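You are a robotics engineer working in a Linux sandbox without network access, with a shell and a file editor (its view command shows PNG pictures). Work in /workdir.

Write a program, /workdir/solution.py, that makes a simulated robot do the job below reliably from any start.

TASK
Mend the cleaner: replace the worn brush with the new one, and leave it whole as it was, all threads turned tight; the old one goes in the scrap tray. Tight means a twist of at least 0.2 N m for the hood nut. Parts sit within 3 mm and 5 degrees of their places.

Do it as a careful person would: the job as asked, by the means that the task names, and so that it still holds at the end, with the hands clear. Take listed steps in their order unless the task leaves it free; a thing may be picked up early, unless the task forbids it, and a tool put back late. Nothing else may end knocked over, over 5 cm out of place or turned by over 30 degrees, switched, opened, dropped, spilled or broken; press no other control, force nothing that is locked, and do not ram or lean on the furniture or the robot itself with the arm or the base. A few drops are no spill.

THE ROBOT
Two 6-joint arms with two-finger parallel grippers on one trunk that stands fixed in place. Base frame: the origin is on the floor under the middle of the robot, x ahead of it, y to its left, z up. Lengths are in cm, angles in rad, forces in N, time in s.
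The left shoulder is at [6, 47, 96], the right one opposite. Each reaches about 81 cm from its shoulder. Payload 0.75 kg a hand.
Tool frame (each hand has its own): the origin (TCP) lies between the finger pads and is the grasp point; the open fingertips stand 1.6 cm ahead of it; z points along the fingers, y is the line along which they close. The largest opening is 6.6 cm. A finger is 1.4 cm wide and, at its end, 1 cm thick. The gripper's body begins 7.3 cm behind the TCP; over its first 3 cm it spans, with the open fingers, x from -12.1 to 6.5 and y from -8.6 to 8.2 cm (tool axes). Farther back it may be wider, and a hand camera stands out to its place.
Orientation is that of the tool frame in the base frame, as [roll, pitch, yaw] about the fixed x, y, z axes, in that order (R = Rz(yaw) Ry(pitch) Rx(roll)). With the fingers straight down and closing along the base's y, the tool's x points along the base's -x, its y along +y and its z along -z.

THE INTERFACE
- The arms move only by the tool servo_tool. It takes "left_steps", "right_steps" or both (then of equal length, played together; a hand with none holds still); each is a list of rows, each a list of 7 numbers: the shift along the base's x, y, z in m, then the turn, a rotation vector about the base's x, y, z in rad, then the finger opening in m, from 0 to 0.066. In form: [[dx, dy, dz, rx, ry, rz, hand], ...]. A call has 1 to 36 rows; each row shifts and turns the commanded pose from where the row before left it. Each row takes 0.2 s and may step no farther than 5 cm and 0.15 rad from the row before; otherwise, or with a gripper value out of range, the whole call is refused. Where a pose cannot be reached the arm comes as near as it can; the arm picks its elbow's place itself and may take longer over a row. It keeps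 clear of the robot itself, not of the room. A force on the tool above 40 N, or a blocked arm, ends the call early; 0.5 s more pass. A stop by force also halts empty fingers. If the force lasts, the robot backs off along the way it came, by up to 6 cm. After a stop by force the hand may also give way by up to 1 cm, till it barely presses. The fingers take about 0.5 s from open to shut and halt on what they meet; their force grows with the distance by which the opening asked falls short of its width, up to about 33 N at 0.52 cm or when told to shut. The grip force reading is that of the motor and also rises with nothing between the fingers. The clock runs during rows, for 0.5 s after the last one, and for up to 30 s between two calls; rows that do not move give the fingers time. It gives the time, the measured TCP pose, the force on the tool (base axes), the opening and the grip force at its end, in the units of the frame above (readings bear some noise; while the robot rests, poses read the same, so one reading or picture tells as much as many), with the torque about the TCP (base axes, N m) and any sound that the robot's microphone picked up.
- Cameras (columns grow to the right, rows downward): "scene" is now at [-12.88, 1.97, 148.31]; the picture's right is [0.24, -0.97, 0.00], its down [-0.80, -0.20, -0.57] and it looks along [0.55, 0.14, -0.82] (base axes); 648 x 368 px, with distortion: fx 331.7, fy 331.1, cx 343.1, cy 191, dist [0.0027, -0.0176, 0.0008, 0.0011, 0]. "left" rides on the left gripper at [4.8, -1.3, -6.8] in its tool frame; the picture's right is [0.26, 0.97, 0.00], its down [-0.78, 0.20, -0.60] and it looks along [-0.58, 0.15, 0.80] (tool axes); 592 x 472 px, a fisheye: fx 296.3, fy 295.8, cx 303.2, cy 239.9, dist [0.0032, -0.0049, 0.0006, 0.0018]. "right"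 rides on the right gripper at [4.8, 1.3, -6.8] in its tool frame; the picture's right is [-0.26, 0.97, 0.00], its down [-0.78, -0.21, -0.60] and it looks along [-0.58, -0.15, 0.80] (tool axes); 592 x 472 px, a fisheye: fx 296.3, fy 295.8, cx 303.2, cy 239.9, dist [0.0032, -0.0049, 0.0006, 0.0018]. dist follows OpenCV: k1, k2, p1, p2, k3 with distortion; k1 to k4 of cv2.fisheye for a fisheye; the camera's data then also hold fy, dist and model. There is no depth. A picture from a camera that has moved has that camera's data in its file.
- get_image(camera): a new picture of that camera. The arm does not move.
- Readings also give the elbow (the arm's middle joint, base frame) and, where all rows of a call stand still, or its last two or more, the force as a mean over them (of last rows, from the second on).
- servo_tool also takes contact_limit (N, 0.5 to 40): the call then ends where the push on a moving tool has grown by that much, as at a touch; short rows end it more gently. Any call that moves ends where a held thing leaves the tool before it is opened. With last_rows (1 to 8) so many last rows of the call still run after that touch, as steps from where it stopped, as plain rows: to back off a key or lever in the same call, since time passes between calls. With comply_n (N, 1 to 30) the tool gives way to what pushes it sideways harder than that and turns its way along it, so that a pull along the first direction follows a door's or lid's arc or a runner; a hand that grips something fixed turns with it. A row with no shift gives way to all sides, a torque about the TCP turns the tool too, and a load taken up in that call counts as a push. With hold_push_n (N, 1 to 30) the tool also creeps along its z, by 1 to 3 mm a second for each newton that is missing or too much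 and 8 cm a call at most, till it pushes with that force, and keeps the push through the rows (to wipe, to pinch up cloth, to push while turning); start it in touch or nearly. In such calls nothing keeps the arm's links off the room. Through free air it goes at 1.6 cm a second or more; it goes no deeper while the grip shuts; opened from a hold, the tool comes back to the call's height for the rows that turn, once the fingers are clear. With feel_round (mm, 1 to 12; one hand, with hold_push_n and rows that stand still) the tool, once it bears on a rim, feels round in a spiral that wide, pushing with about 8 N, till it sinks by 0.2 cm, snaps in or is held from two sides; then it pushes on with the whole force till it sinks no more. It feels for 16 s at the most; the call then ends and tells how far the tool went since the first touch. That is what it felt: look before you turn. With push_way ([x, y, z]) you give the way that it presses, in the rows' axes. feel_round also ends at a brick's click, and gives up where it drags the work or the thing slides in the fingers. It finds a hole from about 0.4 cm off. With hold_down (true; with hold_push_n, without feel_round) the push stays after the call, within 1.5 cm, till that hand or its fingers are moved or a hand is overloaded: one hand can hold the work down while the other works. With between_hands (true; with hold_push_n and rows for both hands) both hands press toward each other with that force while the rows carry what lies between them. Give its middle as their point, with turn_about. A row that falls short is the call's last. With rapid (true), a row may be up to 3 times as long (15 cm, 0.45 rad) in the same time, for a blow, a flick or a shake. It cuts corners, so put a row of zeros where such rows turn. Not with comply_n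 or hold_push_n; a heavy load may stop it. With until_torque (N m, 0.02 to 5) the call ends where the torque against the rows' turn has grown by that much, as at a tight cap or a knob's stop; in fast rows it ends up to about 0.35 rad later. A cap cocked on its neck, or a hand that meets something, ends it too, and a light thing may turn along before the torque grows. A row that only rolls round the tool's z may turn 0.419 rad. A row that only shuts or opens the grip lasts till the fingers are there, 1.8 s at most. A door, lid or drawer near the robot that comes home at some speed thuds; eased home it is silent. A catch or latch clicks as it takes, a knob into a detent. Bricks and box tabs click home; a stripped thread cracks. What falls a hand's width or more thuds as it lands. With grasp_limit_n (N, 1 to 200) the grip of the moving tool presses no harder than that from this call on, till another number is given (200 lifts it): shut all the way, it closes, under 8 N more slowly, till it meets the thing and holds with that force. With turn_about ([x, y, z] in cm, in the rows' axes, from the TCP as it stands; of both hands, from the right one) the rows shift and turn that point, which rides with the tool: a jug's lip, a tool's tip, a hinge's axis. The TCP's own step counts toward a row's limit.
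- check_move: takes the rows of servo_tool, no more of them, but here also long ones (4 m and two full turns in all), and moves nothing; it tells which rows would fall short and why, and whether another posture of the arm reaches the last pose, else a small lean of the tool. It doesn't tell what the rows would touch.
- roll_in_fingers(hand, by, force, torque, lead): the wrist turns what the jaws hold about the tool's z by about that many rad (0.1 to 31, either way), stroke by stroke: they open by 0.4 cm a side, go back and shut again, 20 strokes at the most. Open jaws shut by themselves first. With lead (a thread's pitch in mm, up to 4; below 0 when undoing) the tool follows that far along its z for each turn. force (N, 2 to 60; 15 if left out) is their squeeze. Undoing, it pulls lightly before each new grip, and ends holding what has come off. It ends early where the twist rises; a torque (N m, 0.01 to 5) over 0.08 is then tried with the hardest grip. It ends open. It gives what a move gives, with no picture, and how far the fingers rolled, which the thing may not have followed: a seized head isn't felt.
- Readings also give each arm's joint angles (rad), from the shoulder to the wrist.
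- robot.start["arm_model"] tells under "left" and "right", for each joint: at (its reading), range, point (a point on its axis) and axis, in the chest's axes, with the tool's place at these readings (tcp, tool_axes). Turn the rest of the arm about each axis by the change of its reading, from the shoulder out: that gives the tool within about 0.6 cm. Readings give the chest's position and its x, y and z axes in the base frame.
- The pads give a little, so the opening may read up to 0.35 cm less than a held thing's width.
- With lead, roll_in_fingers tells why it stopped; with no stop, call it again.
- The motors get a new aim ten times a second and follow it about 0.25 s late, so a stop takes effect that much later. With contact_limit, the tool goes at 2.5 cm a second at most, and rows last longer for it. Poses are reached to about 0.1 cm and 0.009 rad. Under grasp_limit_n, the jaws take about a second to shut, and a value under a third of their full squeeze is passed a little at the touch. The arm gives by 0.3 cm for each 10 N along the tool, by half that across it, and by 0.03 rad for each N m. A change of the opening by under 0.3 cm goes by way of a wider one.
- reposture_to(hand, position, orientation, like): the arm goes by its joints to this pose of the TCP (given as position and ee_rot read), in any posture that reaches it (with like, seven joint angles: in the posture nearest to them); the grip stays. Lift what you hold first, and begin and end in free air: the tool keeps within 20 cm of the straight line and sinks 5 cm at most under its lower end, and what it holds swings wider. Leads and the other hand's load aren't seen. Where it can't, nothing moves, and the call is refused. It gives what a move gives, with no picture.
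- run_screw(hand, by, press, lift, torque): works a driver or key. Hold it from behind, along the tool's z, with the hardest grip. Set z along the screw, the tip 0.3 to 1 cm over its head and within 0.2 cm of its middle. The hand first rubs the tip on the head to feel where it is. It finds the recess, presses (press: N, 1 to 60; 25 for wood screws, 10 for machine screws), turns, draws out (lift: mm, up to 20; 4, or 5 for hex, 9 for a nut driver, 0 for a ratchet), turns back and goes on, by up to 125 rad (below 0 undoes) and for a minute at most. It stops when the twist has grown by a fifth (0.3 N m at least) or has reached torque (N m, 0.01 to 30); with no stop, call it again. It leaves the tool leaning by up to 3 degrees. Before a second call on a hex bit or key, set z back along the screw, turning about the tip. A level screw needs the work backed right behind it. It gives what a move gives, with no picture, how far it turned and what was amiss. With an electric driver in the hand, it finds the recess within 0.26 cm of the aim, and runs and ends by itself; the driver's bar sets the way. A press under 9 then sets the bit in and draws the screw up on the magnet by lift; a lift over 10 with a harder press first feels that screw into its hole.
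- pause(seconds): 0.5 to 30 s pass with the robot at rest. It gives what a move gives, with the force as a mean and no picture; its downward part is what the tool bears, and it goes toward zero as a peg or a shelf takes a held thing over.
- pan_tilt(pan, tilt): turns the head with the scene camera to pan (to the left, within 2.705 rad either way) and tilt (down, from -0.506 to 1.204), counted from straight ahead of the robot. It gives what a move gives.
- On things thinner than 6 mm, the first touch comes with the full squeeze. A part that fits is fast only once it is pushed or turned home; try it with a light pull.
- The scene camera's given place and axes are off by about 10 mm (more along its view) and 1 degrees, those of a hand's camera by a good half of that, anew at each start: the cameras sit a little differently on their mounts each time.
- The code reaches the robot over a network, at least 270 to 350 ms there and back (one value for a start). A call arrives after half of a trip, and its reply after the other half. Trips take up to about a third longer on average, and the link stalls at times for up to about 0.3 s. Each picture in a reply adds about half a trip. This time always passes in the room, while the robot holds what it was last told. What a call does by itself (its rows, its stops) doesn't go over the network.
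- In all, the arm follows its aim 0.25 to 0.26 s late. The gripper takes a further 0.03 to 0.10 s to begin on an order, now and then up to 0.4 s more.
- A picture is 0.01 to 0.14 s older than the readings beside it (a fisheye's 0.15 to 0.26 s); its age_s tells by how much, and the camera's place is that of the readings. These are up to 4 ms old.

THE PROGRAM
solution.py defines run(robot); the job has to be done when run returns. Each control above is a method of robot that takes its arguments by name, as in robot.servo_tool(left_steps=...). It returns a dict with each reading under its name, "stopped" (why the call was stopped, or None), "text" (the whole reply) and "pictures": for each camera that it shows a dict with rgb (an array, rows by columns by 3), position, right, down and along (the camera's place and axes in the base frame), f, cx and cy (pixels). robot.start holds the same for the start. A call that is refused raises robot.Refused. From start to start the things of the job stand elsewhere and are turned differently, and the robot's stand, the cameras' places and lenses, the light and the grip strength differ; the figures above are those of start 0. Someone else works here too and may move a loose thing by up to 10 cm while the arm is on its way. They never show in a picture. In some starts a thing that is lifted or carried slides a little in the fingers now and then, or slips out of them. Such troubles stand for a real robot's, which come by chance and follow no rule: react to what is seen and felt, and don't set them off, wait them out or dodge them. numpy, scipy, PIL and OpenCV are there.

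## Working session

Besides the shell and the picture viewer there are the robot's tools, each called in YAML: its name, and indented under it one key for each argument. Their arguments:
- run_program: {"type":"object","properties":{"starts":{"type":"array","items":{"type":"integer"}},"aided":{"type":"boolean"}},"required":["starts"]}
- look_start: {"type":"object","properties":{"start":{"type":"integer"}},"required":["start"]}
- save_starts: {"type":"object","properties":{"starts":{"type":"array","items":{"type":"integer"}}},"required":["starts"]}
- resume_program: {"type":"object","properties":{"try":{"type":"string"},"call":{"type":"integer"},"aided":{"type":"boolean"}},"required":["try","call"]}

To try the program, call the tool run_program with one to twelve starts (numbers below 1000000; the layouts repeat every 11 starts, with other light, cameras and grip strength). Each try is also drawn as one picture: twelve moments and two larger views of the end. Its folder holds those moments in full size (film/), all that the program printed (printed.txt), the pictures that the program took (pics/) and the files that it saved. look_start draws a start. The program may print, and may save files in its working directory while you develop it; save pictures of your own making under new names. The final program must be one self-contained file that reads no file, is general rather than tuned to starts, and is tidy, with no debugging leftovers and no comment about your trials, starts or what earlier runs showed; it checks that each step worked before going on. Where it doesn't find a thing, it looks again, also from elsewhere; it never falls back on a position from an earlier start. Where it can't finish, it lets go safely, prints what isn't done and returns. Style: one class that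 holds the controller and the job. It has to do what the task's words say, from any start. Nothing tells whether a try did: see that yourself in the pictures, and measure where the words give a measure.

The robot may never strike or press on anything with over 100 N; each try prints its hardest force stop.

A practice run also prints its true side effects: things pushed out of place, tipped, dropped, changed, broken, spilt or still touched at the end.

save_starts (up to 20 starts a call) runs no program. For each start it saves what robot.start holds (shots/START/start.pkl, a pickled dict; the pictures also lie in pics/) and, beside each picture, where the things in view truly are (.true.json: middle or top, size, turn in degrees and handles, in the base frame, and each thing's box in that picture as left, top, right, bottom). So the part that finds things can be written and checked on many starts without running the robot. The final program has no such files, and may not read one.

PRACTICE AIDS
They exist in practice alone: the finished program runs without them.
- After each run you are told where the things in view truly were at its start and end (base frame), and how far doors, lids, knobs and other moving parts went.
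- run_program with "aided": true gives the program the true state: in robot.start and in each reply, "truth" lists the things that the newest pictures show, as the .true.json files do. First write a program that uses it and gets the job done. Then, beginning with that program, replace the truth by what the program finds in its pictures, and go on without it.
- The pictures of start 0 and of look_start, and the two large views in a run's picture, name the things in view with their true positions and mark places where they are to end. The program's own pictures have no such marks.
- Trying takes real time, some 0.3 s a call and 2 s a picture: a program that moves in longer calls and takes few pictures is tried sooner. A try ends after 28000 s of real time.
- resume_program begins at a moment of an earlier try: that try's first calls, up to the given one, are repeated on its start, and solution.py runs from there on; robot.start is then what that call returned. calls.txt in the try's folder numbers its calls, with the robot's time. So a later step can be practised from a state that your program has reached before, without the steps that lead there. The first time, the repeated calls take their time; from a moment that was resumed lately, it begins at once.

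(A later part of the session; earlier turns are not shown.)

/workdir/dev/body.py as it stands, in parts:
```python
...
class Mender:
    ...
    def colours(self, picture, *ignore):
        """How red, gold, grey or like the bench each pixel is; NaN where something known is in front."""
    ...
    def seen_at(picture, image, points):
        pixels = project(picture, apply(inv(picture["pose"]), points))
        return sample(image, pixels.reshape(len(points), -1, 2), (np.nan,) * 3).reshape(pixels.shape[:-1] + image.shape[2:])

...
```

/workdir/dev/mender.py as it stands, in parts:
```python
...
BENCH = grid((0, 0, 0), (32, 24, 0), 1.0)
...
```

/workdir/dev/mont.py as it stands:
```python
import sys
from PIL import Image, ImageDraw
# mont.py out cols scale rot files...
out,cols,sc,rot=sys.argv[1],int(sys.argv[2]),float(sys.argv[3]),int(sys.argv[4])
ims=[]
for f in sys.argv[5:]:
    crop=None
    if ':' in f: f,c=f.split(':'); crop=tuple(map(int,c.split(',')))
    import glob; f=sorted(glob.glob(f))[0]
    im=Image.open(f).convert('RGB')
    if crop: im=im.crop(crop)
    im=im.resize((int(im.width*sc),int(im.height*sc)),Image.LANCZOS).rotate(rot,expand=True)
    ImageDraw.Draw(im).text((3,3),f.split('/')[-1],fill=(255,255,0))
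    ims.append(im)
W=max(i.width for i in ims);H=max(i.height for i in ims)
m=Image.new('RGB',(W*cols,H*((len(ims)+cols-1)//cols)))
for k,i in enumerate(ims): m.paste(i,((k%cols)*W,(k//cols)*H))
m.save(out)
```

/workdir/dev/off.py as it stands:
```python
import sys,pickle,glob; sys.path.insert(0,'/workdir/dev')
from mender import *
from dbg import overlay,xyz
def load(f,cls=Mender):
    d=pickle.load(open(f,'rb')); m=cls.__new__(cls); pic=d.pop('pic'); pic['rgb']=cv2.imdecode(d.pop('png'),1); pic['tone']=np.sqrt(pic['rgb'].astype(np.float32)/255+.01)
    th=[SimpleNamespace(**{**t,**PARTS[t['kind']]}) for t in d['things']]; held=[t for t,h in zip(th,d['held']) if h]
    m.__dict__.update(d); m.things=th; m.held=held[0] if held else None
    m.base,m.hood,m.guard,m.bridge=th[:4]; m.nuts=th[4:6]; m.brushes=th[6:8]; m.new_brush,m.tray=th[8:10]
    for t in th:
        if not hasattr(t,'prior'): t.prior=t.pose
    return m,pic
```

```bash
cd /workdir; cat > dev/sl <<'E'
#!/bin/bash
# sl run from_call to_call
awk -v a=$2 -v b=$3 '{n=substr($0,2,4)+0} /^\[/ && n>=a && n<=b' /workdir/runs/$1/log.txt | grep -v "solar\|^  " | sed 's/dq \[[^]]*\]//; s/  */ /g; s/\[ /[/g' | cut -c1-${4:-200}
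E
chmod +x dev/sl; dev/sl 023_start0 276 335
```

```text
[276 594.0] look m=0.89 hand [-1.51 -0.06 19.89 -179.84 0.73] corr [-0.03 -0.01 0.01] 0.0deg held m=0.82 [0.23 0.01 5.19] [-0.37 0.48] at [-1.69 -0.01 14.7 0.1 0.15]
[277 597.3] move 5 [-1.53 -0.05 15.59 -179.94 0.6 ] err [-0.09 0.03 -0.26] F [7.5 -4.9 0.1] gap 1.36
[278 597.3] look m=0.85 hand [-1.59 -0.01 15.32 -179.87 0.65] corr [0.04 0.01 -0.01] 0.1deg held m=0.81 [0.27 0.02 5.07] [0.04 -0.05] at [-1.84 0.06 10.25 0.06 0.72]
[279 600.1] move 3 [-1.45 -0.01 15.47 -179.93 0.07] err [-0.1 0.12 -0.26] F [-1.7 0.5 -2.6] gap 1.36
[280 600.1] look m=0.90 hand [-1.53 0.08 15.24 -179.96 0.15] corr [0.02 -0.03 0.02] 0.1deg held m=0.70 [0.26 0.02 5.09] [-0.04 -0.12] at [-1.79 0.12 10.15 -0.03 0.27]
[281 603.1] move 3 [-1.46 -0.01 15.49 -179.93 0.13] err [0.04 0.08 -0.19] F [-1.6 2. -1.7] gap 1.36
[282 603.1] look m=0.88 hand [-1.44 0.07 15.29 -179.92 0.11] corr [-0.02 -0. -0.01] 0.0deg held m=0.76 [0.25 0.01 5.1 ] [0.15 0.02] at [-1.69 0.09 10.19 0.01 0.19]
[283 606.1] move 3 [-1.46 -0.02 15.5 -179.93 0.15] err [0.03 0.04 -0.06] F [0.9 -1.1 -1.1] gap 1.36
[284 606.1] look m=0.85 hand [-1.44 0.01 15.44 -179.92 0.04] corr [-0.01 -0.01 -0. ] 0.0deg held m=0.74 [0.25 0.03 5.14] [-0.24 -0.07] at [-1.68 0.05 10.3 0.01 0.24]
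[285 609.4] push 5 [-1.5 -0.03 14.14 -179.93 0.25] err [0.01 0.01 -0.11] F [-3.9 1.8 -1.9] gap 1.36
[286 613.5] push 12 [-1.5 -0.03 9.04 -179.93 0.25] err [0.13 -0.05 0.5 ] F [-1.5 1. 4.2] gap 1.36
[287 613.5] look m=0.82 hand [-1.4 -0.05 9.47 180. 0.35] corr [-0.03 0.02 -0.08] 0.1deg held m=0.73 [0.32 -0.01 5.02] [-0.37 0.12] at [-1.7 -0.09 4.45 -0.07 0.41]
[289 617.0] fingers 3.1 {} 3.08 0.0 [-1.47 -0.02 9.47 180. 0.19]
[290 620.0] push 7 [-1.47 -0.02 16.2 180. 0.19] err [-0.04 0.03 -0.18] F [9.7 -6.7 2.4] gap 3.08
[290 620.0] == step 9
[290 620.0] > pick bridge
[291 622.0] fingers 4.0 {} 3.95 0.0 [-1.51 0.04 15.96 -179.91 0.16]
[291 622.0] > find bridge
[292 625.3] move 8 [-16.62 -5.1 16.2 -179.69 1.01] err [-0.02 0.03 -0.12] F [-6.8 9. -4.1] gap 3.95
[293 625.3] look m=0.86 hand [-16.59 -5.07 16.15 -179.63 1.02] corr [0.05 -0. 0.08] 0.1deg
[293 625.3] search 1.00 [-16.84 -5.12 0. 0.31 0. ] 0.0s
[293 625.3] spot bridge True m=0.97 [-16.91 -5.09 0. 0.32 0.01]
[294 628.4] move 3 [-16.55 -5.07 16.2 -179.68 0.98] err [-0.05 0. 0.13] F [7.9 -9.9 1.8] gap 3.95
[295 631.6] move 8 [-16.56 -5.09 3.6 -179.68 0.01] err [0.07 -0.01 0.15] F [-0.2 0.6 1.1] gap 3.95
[296 631.6] look m=0.82 hand [-16.47 -5.13 3.76 -179.72 0.18] corr [0.01 -0.03 0.01] 0.1deg
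[296 631.6] search 0.98 [-16.66 -5.09 0. 0.32 0. ] 0.0s
[296 631.6] spot bridge True m=0.97 [-16.9 -5.06 -0.03 0.28 0.12]
[297 634.7] move 3 [-16.55 -5.06 2.97 -179.72 0.12] err [0.02 -0.05 0.07] F [6.2 -6.6 -0.5] gap 3.95
[298 636.9] move 3 [-16.55 -5.06 1.72 -179.72 0.12] err [-0. -0.07 0.17] F [-8.9 10.7 1.5] gap 3.95
[299 636.9] TRUE bearing bridge [(-16.9, -5.16, 0.5, 0.0, 1)]
[299 638.1] fingers 0 {} 2.33 33.5 [-16.55 -5.13 2.03 -179.71 0.16]
[300 642.2] push 12 [-16.55 -5.09 16.67 -179.71 1.37] err [-0.05 -0.05 -0.7 ] F [13. -15.1 0.9] gap 2.33
[301 642.2] look m=0.86 hand [-16.62 -5.12 15.96 -179.66 0.93] corr [-0.02 0.02 -0.01] 0.0deg held m=0.96 [0.33 0.01 2.05] [-0.4 -0.36 0.04] at [-16.95 -5.15 13.91 0.3 0.62]
[301 642.2] > fit_on bridge
[302 645.1] push 3 [-16.62 -5.1 16.69 -179.66 1.47] err [-0. -0.06 -0.33] F [11.8 -14.5 1.9] gap 2.33
[303 648.3] move 8 [0.35 0. 16.64 -179.96 0.54] err [-0.07 0.04 -0.46] F [9.8 -7.2 -0.2] gap 2.33
[303 648.3] > align
[304 648.3] look m=0.81 hand [0.34 0.07 16.18 -179.92 0.6 ] corr [0.06 0.02 -0.01] 0.1deg held m=0.94 [0.33 0.01 2.04] [-0.37 -0.19 0. ] at [-0.02 0.07 14.14 0.07 0.48]
[305 651.5] move 4 [0.34 0. 14.54 -180. 0.42] err [0. 0.01 -0.03] F [-0.1 0.5 -0.8] gap 2.33
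[306 651.5] look m=0.76 hand [0.3 -0.04 14.64 -179.86 0.39] corr [-0.04 -0.05 0.13] 0.1deg held m=0.94 [0.33 0.01 2.04] [-0.36 -0.24 -0.01] at [-0.04 -0.04 12.61 0.14 0.12]
[307 655.1] push 6 [0.34 0. 13.14 179.99 0.43] err [-0.03 -0.06 0.18] F [-9.9 6.6 -2.2] gap 2.33
[308 658.1] push 7 [0.34 0. 10.84 179.99 0.43] err [-0.03 -0.1 0.64] F [-3.5 0.9 5.9] gap 2.33
[309 658.1] look m=0.68 hand [0.31 -0.07 11.42 -179.98 0.56] corr [-0. 0.02 -0.06] 0.1deg held m=0.96 [0.33 0.01 2.04] [-0.18 -0.33 0.01] at [-0.03 -0.08 9.38 0.01 0.36]
[311 662.2] fingers 4.0 {} 4.03 0.1 [0.32 -0.11 11.57 -179.98 0.56]
[312 665.1] push 6 [0.32 -0.11 16.2 -179.98 0.56] err [-0.01 -0.03 -0.06] F [-0.9 0.9 -2.8] gap 4.03
[312 665.1] == step 10
[312 665.1] > pick hood
[313 666.7] fingers 6.800000000000001 {} 6.58 0.1 [0.31 -0.13 16.14 -179.96 0.64]
[313 666.7] > find hood
[314 670.1] move 9 [0.37 10.99 16.2 -179.8 0. ] err [-0.01 -0.2 0.24] F [4.6 -1.9 0.2] gap 6.58
[315 670.1] look m=0.83 hand [0.33 10.87 16.29 179.91 0.19] corr [-0.03 0.08 -0.16] 0.2deg
[315 670.1] search 0.24 [0.02 10.24 0. 0.2 0. ] 0.0s
[315 670.1] search 0.27 [0. 10.4 0. 3.11 0. ] 1.4s
[315 670.1] spot hood False m=0.85 [0.02 10.99 0. 0.2 0. ]
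[315 670.1] > scene_view
[316 677.6] move 18 [3.09 34.12 38.32 135.01 0. ] err [0. 0.14 0.33] F [-0.6 0.4 1.1] gap 6.58
[317 677.6] fitc m=0.90 [-57.28 34.53 74.06]
[317 677.6] search 0.80 [0.02 10.74 0. 0.2 0. ] 0.0s
[317 677.6] spot hood True m=0.92 [-0.03 10.86 0.01 0.3 0.04]
[318 683.7] move 19 [0.32 10.86 16.2 -179.7 0.04] err [-0.14 0.09 -0.17] F [-3.2 0.6 -2.8] gap 6.58
[319 685.9] move 3 [0.32 10.86 16.2 -179.7 0.04] err [0.02 -0.16 0.11] F [5.4 -3.8 2. ] gap 6.58
[320 685.9] look m=0.87 hand [0.36 10.71 16.31 -179.84 0.2 ] corr [0.01 0.01 0. ] 0.0deg
[320 685.9] search 0.35 [-0.03 10.36 0. 0.3 0. ] 0.0s
[320 685.9] search 0.34 [-8.4 18. 0. -49.05 0. ] 1.9s
[320 685.9] spot hood False m=0.92 [-0.03 10.86 0.01 0.3 0.04]
[321 692.1] move 9 [-0. 0. 18.6 -180. 0. ] err [0.05 0.04 0.01] F [-10.6 6.8 -3.5] gap 6.58
[322 692.1] look m=0.80 hand [0.07 0.03 18.71 -179.86 0.09] corr [0.02 -0.01 0.09] 0.1deg
[322 692.1] search 0.69 [0.1 10.86 0. 0.3 0. ] 0.0s
[322 692.1] spot hood True m=0.97 [0.03 10.85 -0.02 0.4 0.05]
[323 696.5] move 9 [0.38 10.85 16.2 -179.6 0.05] err [-0.05 0.02 -0.09] F [2.2 -0.6 0.2] gap 6.58
[324 698.6] move 3 [0.38 10.85 16.2 -179.6 0.05] err [-0.05 -0.01 -0.03] F [1.7 -1.5 -1. ] gap 6.58
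[325 698.6] look m=0.90 hand [0.32 10.89 16.09 -179.72 0.05] corr [-0.01 0.05 -0.07] 0.1deg
[325 698.6] search 0.28 [0.03 10.35 0. 0.4 0. ] 0.0s
[325 698.6] search 0.24 [8.4 11.6 0. 14.91 0. ] 1.3s
[325 698.6] spot hood False m=0.97 [0.03 10.85 -0.02 0.4 0.05]
[326 703.9] move 8 [-14. 8. 18.6 180. 0. ] err [0.11 0.02 -0.09] F [2. -4.5 1.4] gap 6.58
[327 703.9] look m=0.85 hand [-13.96 7.97 18.54 179.97 0.09] corr [-0.07 -0.04 0.03] 0.1deg
[327 703.9] search 0.68 [0.03 10.85 0. 0.4 0. ] 0.0s
[327 703.9] spot hood True m=0.87 [0.09 10.81 -0.03 0.16 0.31]
[328 708.1] move 8 [0.42 10.82 16.2 -179.84 0.31] err [0.06 -0.07 0.06] F [2.2 -1.2 -1.2] gap 6.58
[329 708.1] look m=0.89 hand [0.47 10.77 16.24 -179.81 0.29] corr [-0.01 0.02 -0.02] 0.1deg
[329 708.1] search 0.29 [0.09 10.31 0. 0.16 0. ] 0.0s
[329 708.1] search 0.25 [-6.4 10.4 0. -2.74 0. ] 1.5s
[329 708.1] spot hood False m=0.87 [0.09 10.81 -0.03 0.16 0.31]
[330 713.8] move 8 [14. 8. 18.6 -180. 0. ] err [0.09 0.01 -0.03] F [-7. 1.9 -3.1] gap 6.58
[331 713.8] look m=0.50 hand [14.18 7.99 18.63 -179.91 0.11] corr [0.1 -0.02 0.06] 0.2deg
[331 713.8] search 0.00 None 0.0s
[331 713.8] search 0.54 [19.6 -24. 0. 84.35 0. ] 3.1s
[331 713.8] spot hood False m=0.33 [0.09 10.81 -0.03 0.16 0.31]
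[332 721.9] move 13 [0. 10. 18.6 88.33 0. ] err [-0.18 -0.06 -0.01] F [2.1 -1.8 -1.6] gap 6.58
[333 721.9] look m=0.87 hand [-0.22 9.91 18.57 88.26 0.51] corr [-0.04 -0.03 -0.02] 0.1deg
[333 721.9] search 0.79 [0.09 10.56 0. 0.16 0. ] 0.0s
[333 721.9] spot hood True m=0.77 [0.04 10.81 0.02 0.39 0.1 ]
[334 726.3] move 9 [0.39 10.82 16.2 -179.61 0.1 ] err [-0.03 0.07 -0.2 ] F [0.8 -0.5 -2.6] gap 6.58
[335 726.3] look m=0.85 hand [0.36 10.95 15.97 -179.7 0.22] corr [0. 0.06 -0.03] 0.2deg
[335 726.3] search 0.26 [0.04 10.31 0. 0.39 0. ] 0.0s
[335 726.3] search 0.35 [-8.4 18. 0. -48.97 0. ] 1.3s
[335 726.3] spot hood False m=0.77 [0.04 10.81 0.02 0.39 0.1 ]
```

```bash
cd /workdir; python3 dev/mont.py /tmp/m.png 2 0.8 0 runs/023_start0/ov/0224.jpg runs/023_start0/ov/0219.jpg runs/023_start0/ov/0215.jpg runs/023_start0/ov/0276.jpg
```

```text
(no output)
```

View /tmp/m.png

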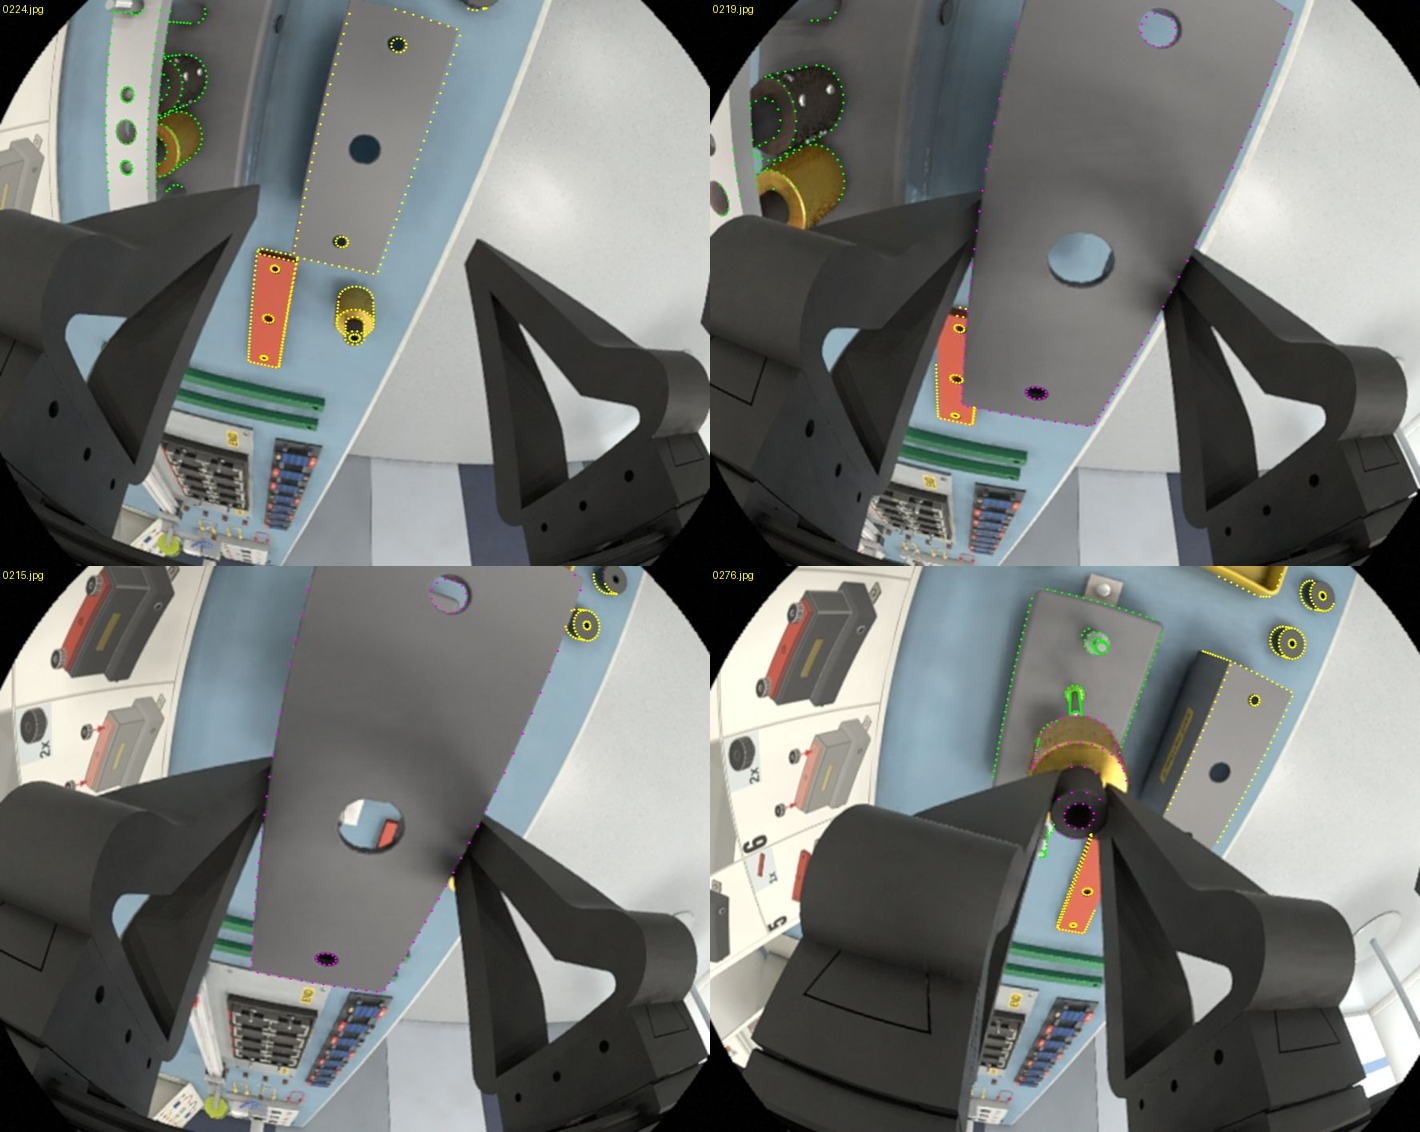

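```bash
cd /workdir; cat > /tmp/c.py <<'E'
import sys; sys.path.insert(0,'/workdir/dev')
from off import *
out=[]
for n in ('0224','0320','0296'):
    m,p=load(f'runs/023_start0/ov/{n}.pkl')
    c=m.colours(p,m.hood,m.bridge)
    g=np.nan_to_num(c['grey'],nan=.5)
    out.append(np.vstack([p['rgb'][...,::-1],np.repeat((g*255).astype(np.uint8)[...,None],3,2)]))
    logs=np.log(p['rgb'].astype(np.float32)+8)
    around = BENCH[np.all(np.abs(BENCH) < (24, 14, 1), 1)]
    print(np.exp(np.nanmedian(m.seen_at(p,logs,around),0))-8)
cv2.imwrite('/tmp/m.png',np.hstack(out))
E
python3 /tmp/c.py; grep -n -B3 -A3 "out of the arm" runs/023_start0/log.txt | cut -c1-200 | head -30;  dev/sl 023_start8 240 290
```

```text
[96.45 84.93 86.7 ]
[108.22  92.75  95.26]
[81.71 80.03 69.2 ]
461-[ 337  733.8]     search 0.37 [ 0.29 10.44  0.    0.39  0.  ] 0.0s
462-[ 337  733.8]     search 0.44 [ -9.8  -15.6    0.    -8.32   0.  ] 5.0s
463-[ 337  733.8]     spot hood False m=0.77 [ 0.04 10.81  0.02  0.39  0.1 ]
464:[ 337  733.8] MISHAP a pose is out of the arm's reach
465-[ 337  733.8] > pick hood
466-[ 338  740.5]   fingers 6.800000000000001 {} 6.58 0.0 [  0.09  -1.97  18.29 -88.28   0.08]
467-[ 338  740.5]   > find hood
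[240 517.3] fingers 4.0 {} 3.98 0.0 [2.44 10.87 16.25 -179.67 0.32]
[241 521.0] move 10 [0.35 0.03 16.2 179.68 1.21] err [-0.14 -0.05 0.01] F [10.5 -7.6 2.3] gap 3.98
[242 523.4] move 4 [0.36 0.01 12.92 179.68 0.03] err [0.03 0.03 0.14] F [-7. 4.1 -1.8] gap 3.98
[243 523.4] look m=0.82 hand [0.4 -0. 13. 179.61 0.17] corr [0.02 -0.04 -0.05] 0.2deg
[244 526.3] move 3 [0.4 0.02 12.31 -179.89 0.04] err [0.07 -0. -0.07] F [14.4 -11.1 0.7] gap 3.98
[245 528.5] move 3 [0.4 0.02 11.06 -179.89 0.04] err [0.07 -0.04 0.07] F [11. -9.7 0.9] gap 3.98
[246 528.5] TRUE bearing bridge [(-0.07, -0.07, 9.7, 0.0, 1)]
[246 529.7] fingers 0 {} 2.33 32.7 [0.47 -0.02 11. -179.63 0.19]
[247 532.8] push 6 [0.46 0.02 16.3 -179.62 1.34] err [-0.02 -0.02 -0.2 ] F [16.3 -12.5 0.4] gap 2.33
[248 532.8] look m=0.60 hand [0.43 0.01 16.08 -179.69 1.29] corr [-0.01 0.01 -0.01] 0.0deg held m=0.93 [0.44 0. 1.69] [0.42 -0.32 0.47] at [-0. -0.03 14.4 -0.16 1.77]
[249 532.8] look m=0.80 hand [0.42 0.07 16.02 -179.69 1.1 ] corr [-0.01 0.06 -0.07] 0.2deg held m=0.93 [0.44 0. 1.69] [0.51 -0.33 0.47] at [-0.01 0.04 14.33 -0.15 1.67]
[249 532.8] > plan_parking bridge
[249 532.8] parking [19. 11. 0. 0. 0.]
[249 532.8] > put_down
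[250 538.1] move 10 [19.45 10.98 16.28 -179.53 0.6 ] err [-0.07 0. -0.14] F [-2.5 -0.3 -3.2] gap 2.33
[251 541.1] move 7 [19.45 10.98 5.18 -179.53 0.6 ] err [0.01 0.05 -0.11] F [7.7 -2.2 -1.8] gap 2.33
[252 541.1] look m=0.50 hand [19.46 11.04 5.08 -179.48 0.66] corr [0. 0. 0.] 0.0deg held m=0.94 [0.44 0.01 1.7 ] [0.31 -0.36 0.46] at [19.01 11.06 3.38 0.06 0.25]
[253 545.3] push 9 [19.45 10.98 1.3 -179.54 0.47] err [-0.01 -0.09 0.42] F [-5.8 1.6 2.8] gap 2.33
[255 547.9] fingers 4.0 {} 4.01 0.1 [19.4 10.96 1.72 -179.7 0.67]
[256 551.9] push 12 [19.4 10.96 16.2 -179.7 0.67] err [-0.07 0.03 -0.01] F [7.9 -2.4 0.1] gap 4.01
[257 551.9] look m=0.50 hand [19.33 10.99 16.19 -179.71 0.93] corr [0. 0. 0.] 0.0deg
[257 551.9] search 1.00 [18.99 10.9 0. -0.16 0. ] 0.0s
[257 551.9] spot bridge True m=0.97 [18.98 10.93 0.05 0.04 0.03]
[257 551.9] == step 6
[257 551.9] > worn_brush
[258 557.4] move 15 [-0. 6. 17.6 88.33 0. ] err [0.04 -0.03 0.14] F [2.9 -1.2 -1.8] gap 4.01
[259 557.4] look m=0.83 hand [0.02 5.91 17.85 88.21 0.35] corr [-0.02 -0.07 0.11] 0.2deg
[259 557.4] worn [-1.73 0. 4.4 0. 0. ]
[259 557.4] == step 7
[259 557.4] > pick worn brush
[260 559.4] fingers 3.1 {} 3.11 0.0 [0.02 5.91 17.91 88.21 0.31]
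[261 564.1] move 14 [-1.42 -0.05 16.2 -180. 0.88] err [-0.06 -0.05 0.14] F [5.1 -4.5 0.4] gap 3.11
[262 566.6] move 4 [-1.42 -0.07 11.81 -180. 0.01] err [0.04 0.12 0.19] F [-12.2 9.6 -2.7] gap 3.11
[263 566.6] look m=0.85 hand [-1.4 0.02 11.97 -179.88 0.09] corr [-0.02 -0.02 -0.03] 0.1deg
[264 569.5] move 3 [-1.37 0.02 11.19 180. 0.03] err [-0.03 0.01 -0.18] F [13.6 -11.1 -0.5] gap 3.11
[265 571.9] move 4 [-1.37 0.02 9.44 180. 0.03] err [0.01 -0. 0.02] F [13.6 -10.7 -0.9] gap 3.11
[266 571.9] TRUE worn brush [(-1.77, -0.07, 6.7, 0.0, 0)]
[266 573.1] fingers 0 {} 1.46 32.9 [-1.36 0.04 9.32 179.96 0.16]
[267 576.6] push 9 [-1.39 0.26 19.52 179.97 2.54] err [-0.04 -0.02 -0.75] F [9.4 -8.3 -2.7] gap 1.46
[268 576.6] look m=0.80 hand [-1.41 0.26 18.72 -179.94 1.83] corr [0.01 0.02 -0.04] 0.1deg held m=0.65 [0.41 0.01 4.97] [0.53 0.04] at [-1.8 0.11 13.76 0.12 2.01]
[268 576.6] > scrap worn brush
[268 576.6] > find tray
[269 579.7] push 3 [-1.42 0.32 19.61 -179.93 2.46] err [0. -0.02 -0.49] F [17.6 -14.9 1.4] gap 1.46
[270 583.8] move 12 [-7.8 -6.8 19.1 -114.7 21.03] err [-0.08 -0.05 -0.61] F [15.1 -16.8 2.5] gap 1.46
[271 583.8] look m=0.82 hand [-7.91 -6.86 18.49 -114.45 20.37] corr [-0.04 -0. -0.01] 0.1deg held m=0.74 [0.37 0.03 5.12] [-0.53 0.49] at [-8.14 -8.95 13.8 65.51 21.05]
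[271 583.8] search 0.36 [-6.51 -9.93 0. 60.95 0. ] 0.0s
[271 583.8] search 0.39 [-8.8 -10.8 0. 63.78 0. ] 0.4s
[271 583.8] spot tray False m=0.91 [-8.01 -8.93 -0.02 66.68 0.07]
[271 583.8] > scene_view
[272 587.2] push 3 [-7.91 -6.77 19.73 -114.59 21.43] err [-0.09 0.03 -0.4 ] F [15.8 -16.8 2.6] gap 1.46
[273 594.7] move 29 [8.28 38.79 38.5 134.91 0. ] err [-0.05 0.17 0.42] F [-2.3 0.1 1.6] gap 1.46
[274 594.7] fitc m=0.89 [-52.64 36.39 75.3 ]
[274 594.7] search 0.33 [-8.01 -9.93 0. 66.68 0. ] 0.0s
[274 594.7] search 0.33 [-8. -9.6 0. 150.88 0. ] 0.6s
[274 594.7] spot tray False m=0.91 [-8.01 -8.93 -0.02 66.68 0.07]
[275 602.4] move 23 [-0.03 0.28 19.74 -179.99 3.12] err [0.15 -0.09 -0.17] F [14.5 -11. 3. ] gap 1.46
[276 602.4] look m=0.83 hand [0.1 0.22 19.56 -179.94 2.99] corr [-0.01 0.04 -0.01] 0.2deg held m=0.64 [0.41 0.02 5. ] [0.18 0.02] at [-0.26 -0.01 14.56 0.1 3.04]
[276 602.4] search 0.31 [-7.26 -7.81 0. 66.68 0. ] 0.0s
[276 602.4] search 0.32 [-7.2 -7.8 0. 63.78 0. ] 0.2s
[276 602.4] spot tray False m=0.91 [-8.01 -8.93 -0.02 66.68 0.07]
[277 607.2] move 8 [-14. 8. 19.6 180. 0. ] err [-0.1 0.08 -0.18] F [3. -3.3 -1.3] gap 1.46
[278 607.2] look m=0.71 hand [-14.02 8.02 19.54 -179.91 0.23] corr [0.08 -0.06 0.12] 0.2deg held m=0.65 [0.4 0.02 5.01] [0.19 0.3 ] at [-14.44 8.03 14.53 0.13 0.4 ]
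[278 607.2] search 0.97 [-8.01 -9.43 0. 66.68 0. ] 0.0s
[278 607.2] spot tray True m=0.79 [-7.91 -9.47 -0.15 64.37 0.19]
[279 612.7] move 15 [-7.75 -7.22 19.1 -101.26 22.18] err [-0.01 0. -0.17] F [11.5 -11.3 1.3] gap 1.46
[280 612.7] look m=0.50 hand [-7.76 -7.21 18.93 -101.18 21.66] corr [0. 0. 0.] 0.0deg held m=0.70 [0.38 0.03 5.09] [-0.35 0.57] at [-7.94 -9.43 14.34 78.84 22.1 ]
[280 612.7] search 0.40 [-6.91 -9.72 0. 64.37 0. ] 0.0s
[280 612.7] search 0.40 [-6.8 -9.6 0. 154.37 0. ] 0.4s
[280 612.7] spot tray False m=0.79 [-7.91 -9.47 -0.15 64.37 0.19]
[281 616.2] push 3 [-7.76 -7.15 19.67 -101.22 22.44] err [-0.06 0. -0.2 ] F [14.2 -13.6 1.2] gap 1.46
[282 621.4] move 18 [14. 8. 19.71 180. 0. ] err [0.06 -0.03 -0.27] F [16.8 -7.1 1.8] gap 1.46
[283 621.4] look m=0.50 hand [14.11 7.97 19.46 -179.92 0.05] corr [0.05 -0.01 0.03] 0.2deg held m=0.68 [0.39 0.01 4.99] [0.65 0.3 ] at [13.72 7.98 14.47 0.11 0.75]
[283 621.4] search 0.00 None 0.0s
[283 621.4] search 0.01 [30.53 13.16 0. 20.83 0. ] 0.1s
[283 621.4] spot tray False m=0.79 [-7.91 -9.47 -0.15 64.37 0.19]
[284 626.8] move 13 [-0. 10. 19.61 88.33 0. ] err [0.09 0.02 0.09] F [8.2 -5.2 0.2] gap 1.46
[285 626.8] look m=0.73 hand [0.02 10.07 19.69 88.37 0.5 ] corr [-0.08 0.05 -0.01] 0.2deg held m=0.68 [0.41 0.02 4.99] [0.94 0.06] at [0.01 10.47 14.7 -91.59 1.18]
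[285 626.8] search 0.00 None 0.0s
[285 626.8] search 0.00 None 0.1s
[285 626.8] spot tray False m=0.79 [-7.91 -9.47 -0.15 64.37 0.19]
[285 626.8] MISHAP a pose is out of the arm's reach
[285 626.8] > scrap worn brush
[285 626.8] > find tray
[286 633.5] move 20 [-7.76 -7.22 19.07 -101.3 22.17] err [-0.05 0.11 -0.16] F [12.7 -12.5 1.9] gap 1.46
[287 633.5] look m=0.50 hand [-7.81 -7.11 18.91 -101.11 21.74] corr [0. 0. 0.] 0.0deg held m=0.73 [0.37 0.03 5.12] [-0.5 0.71] at [-7.96 -9.34 14.29 78.9 22.35]
[287 633.5] search 0.40 [-6.91 -9.59 0. 64.37 0. ] 0.0s
[287 633.5] search 0.39 [-6.8 -9.6 0. 67.28 0. ] 0.3s
[287 633.5] spot tray False m=0.79 [-7.91 -9.47 -0.15 64.37 0.19]
[287 633.5] > scene_view
[288 637.0] push 3 [-7.81 -7.07 19.71 -101.14 22.25] err [-0.04 0.08 -0.9 ] F [20.4 -19.8 0.9] gap 1.46
[289 644.6] move 30 [8.29 38.79 38.5 134.89 0. ] err [-0.15 0.06 0.22] F [-3.1 0.4 -2.9] gap 1.46
[290 644.6] fitc m=0.89 [-52.67 36.44 75.29]
[290 644.6] search 0.34 [-8.16 -9.84 0. 64.37 0. ] 0.0s
[290 644.6] search 0.32 [-8. -9.2 0. 55.66 0. ] 0.6s
[290 644.6] spot tray False m=0.79 [-7.91 -9.47 -0.15 64.37 0.19]
```

```bash
cd /workdir; python3 dev/mont.py /tmp/m2.png 2 0.8 0 runs/023_start8/ov/0271.jpg runs/023_start8/ov/0274.jpg runs/023_start8/ov/0280.jpg runs/023_start8/ov/0021.jpg; ls /tmp/m.png /tmp/m2.png
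```

```text
/tmp/m.png
/tmp/m2.png
```

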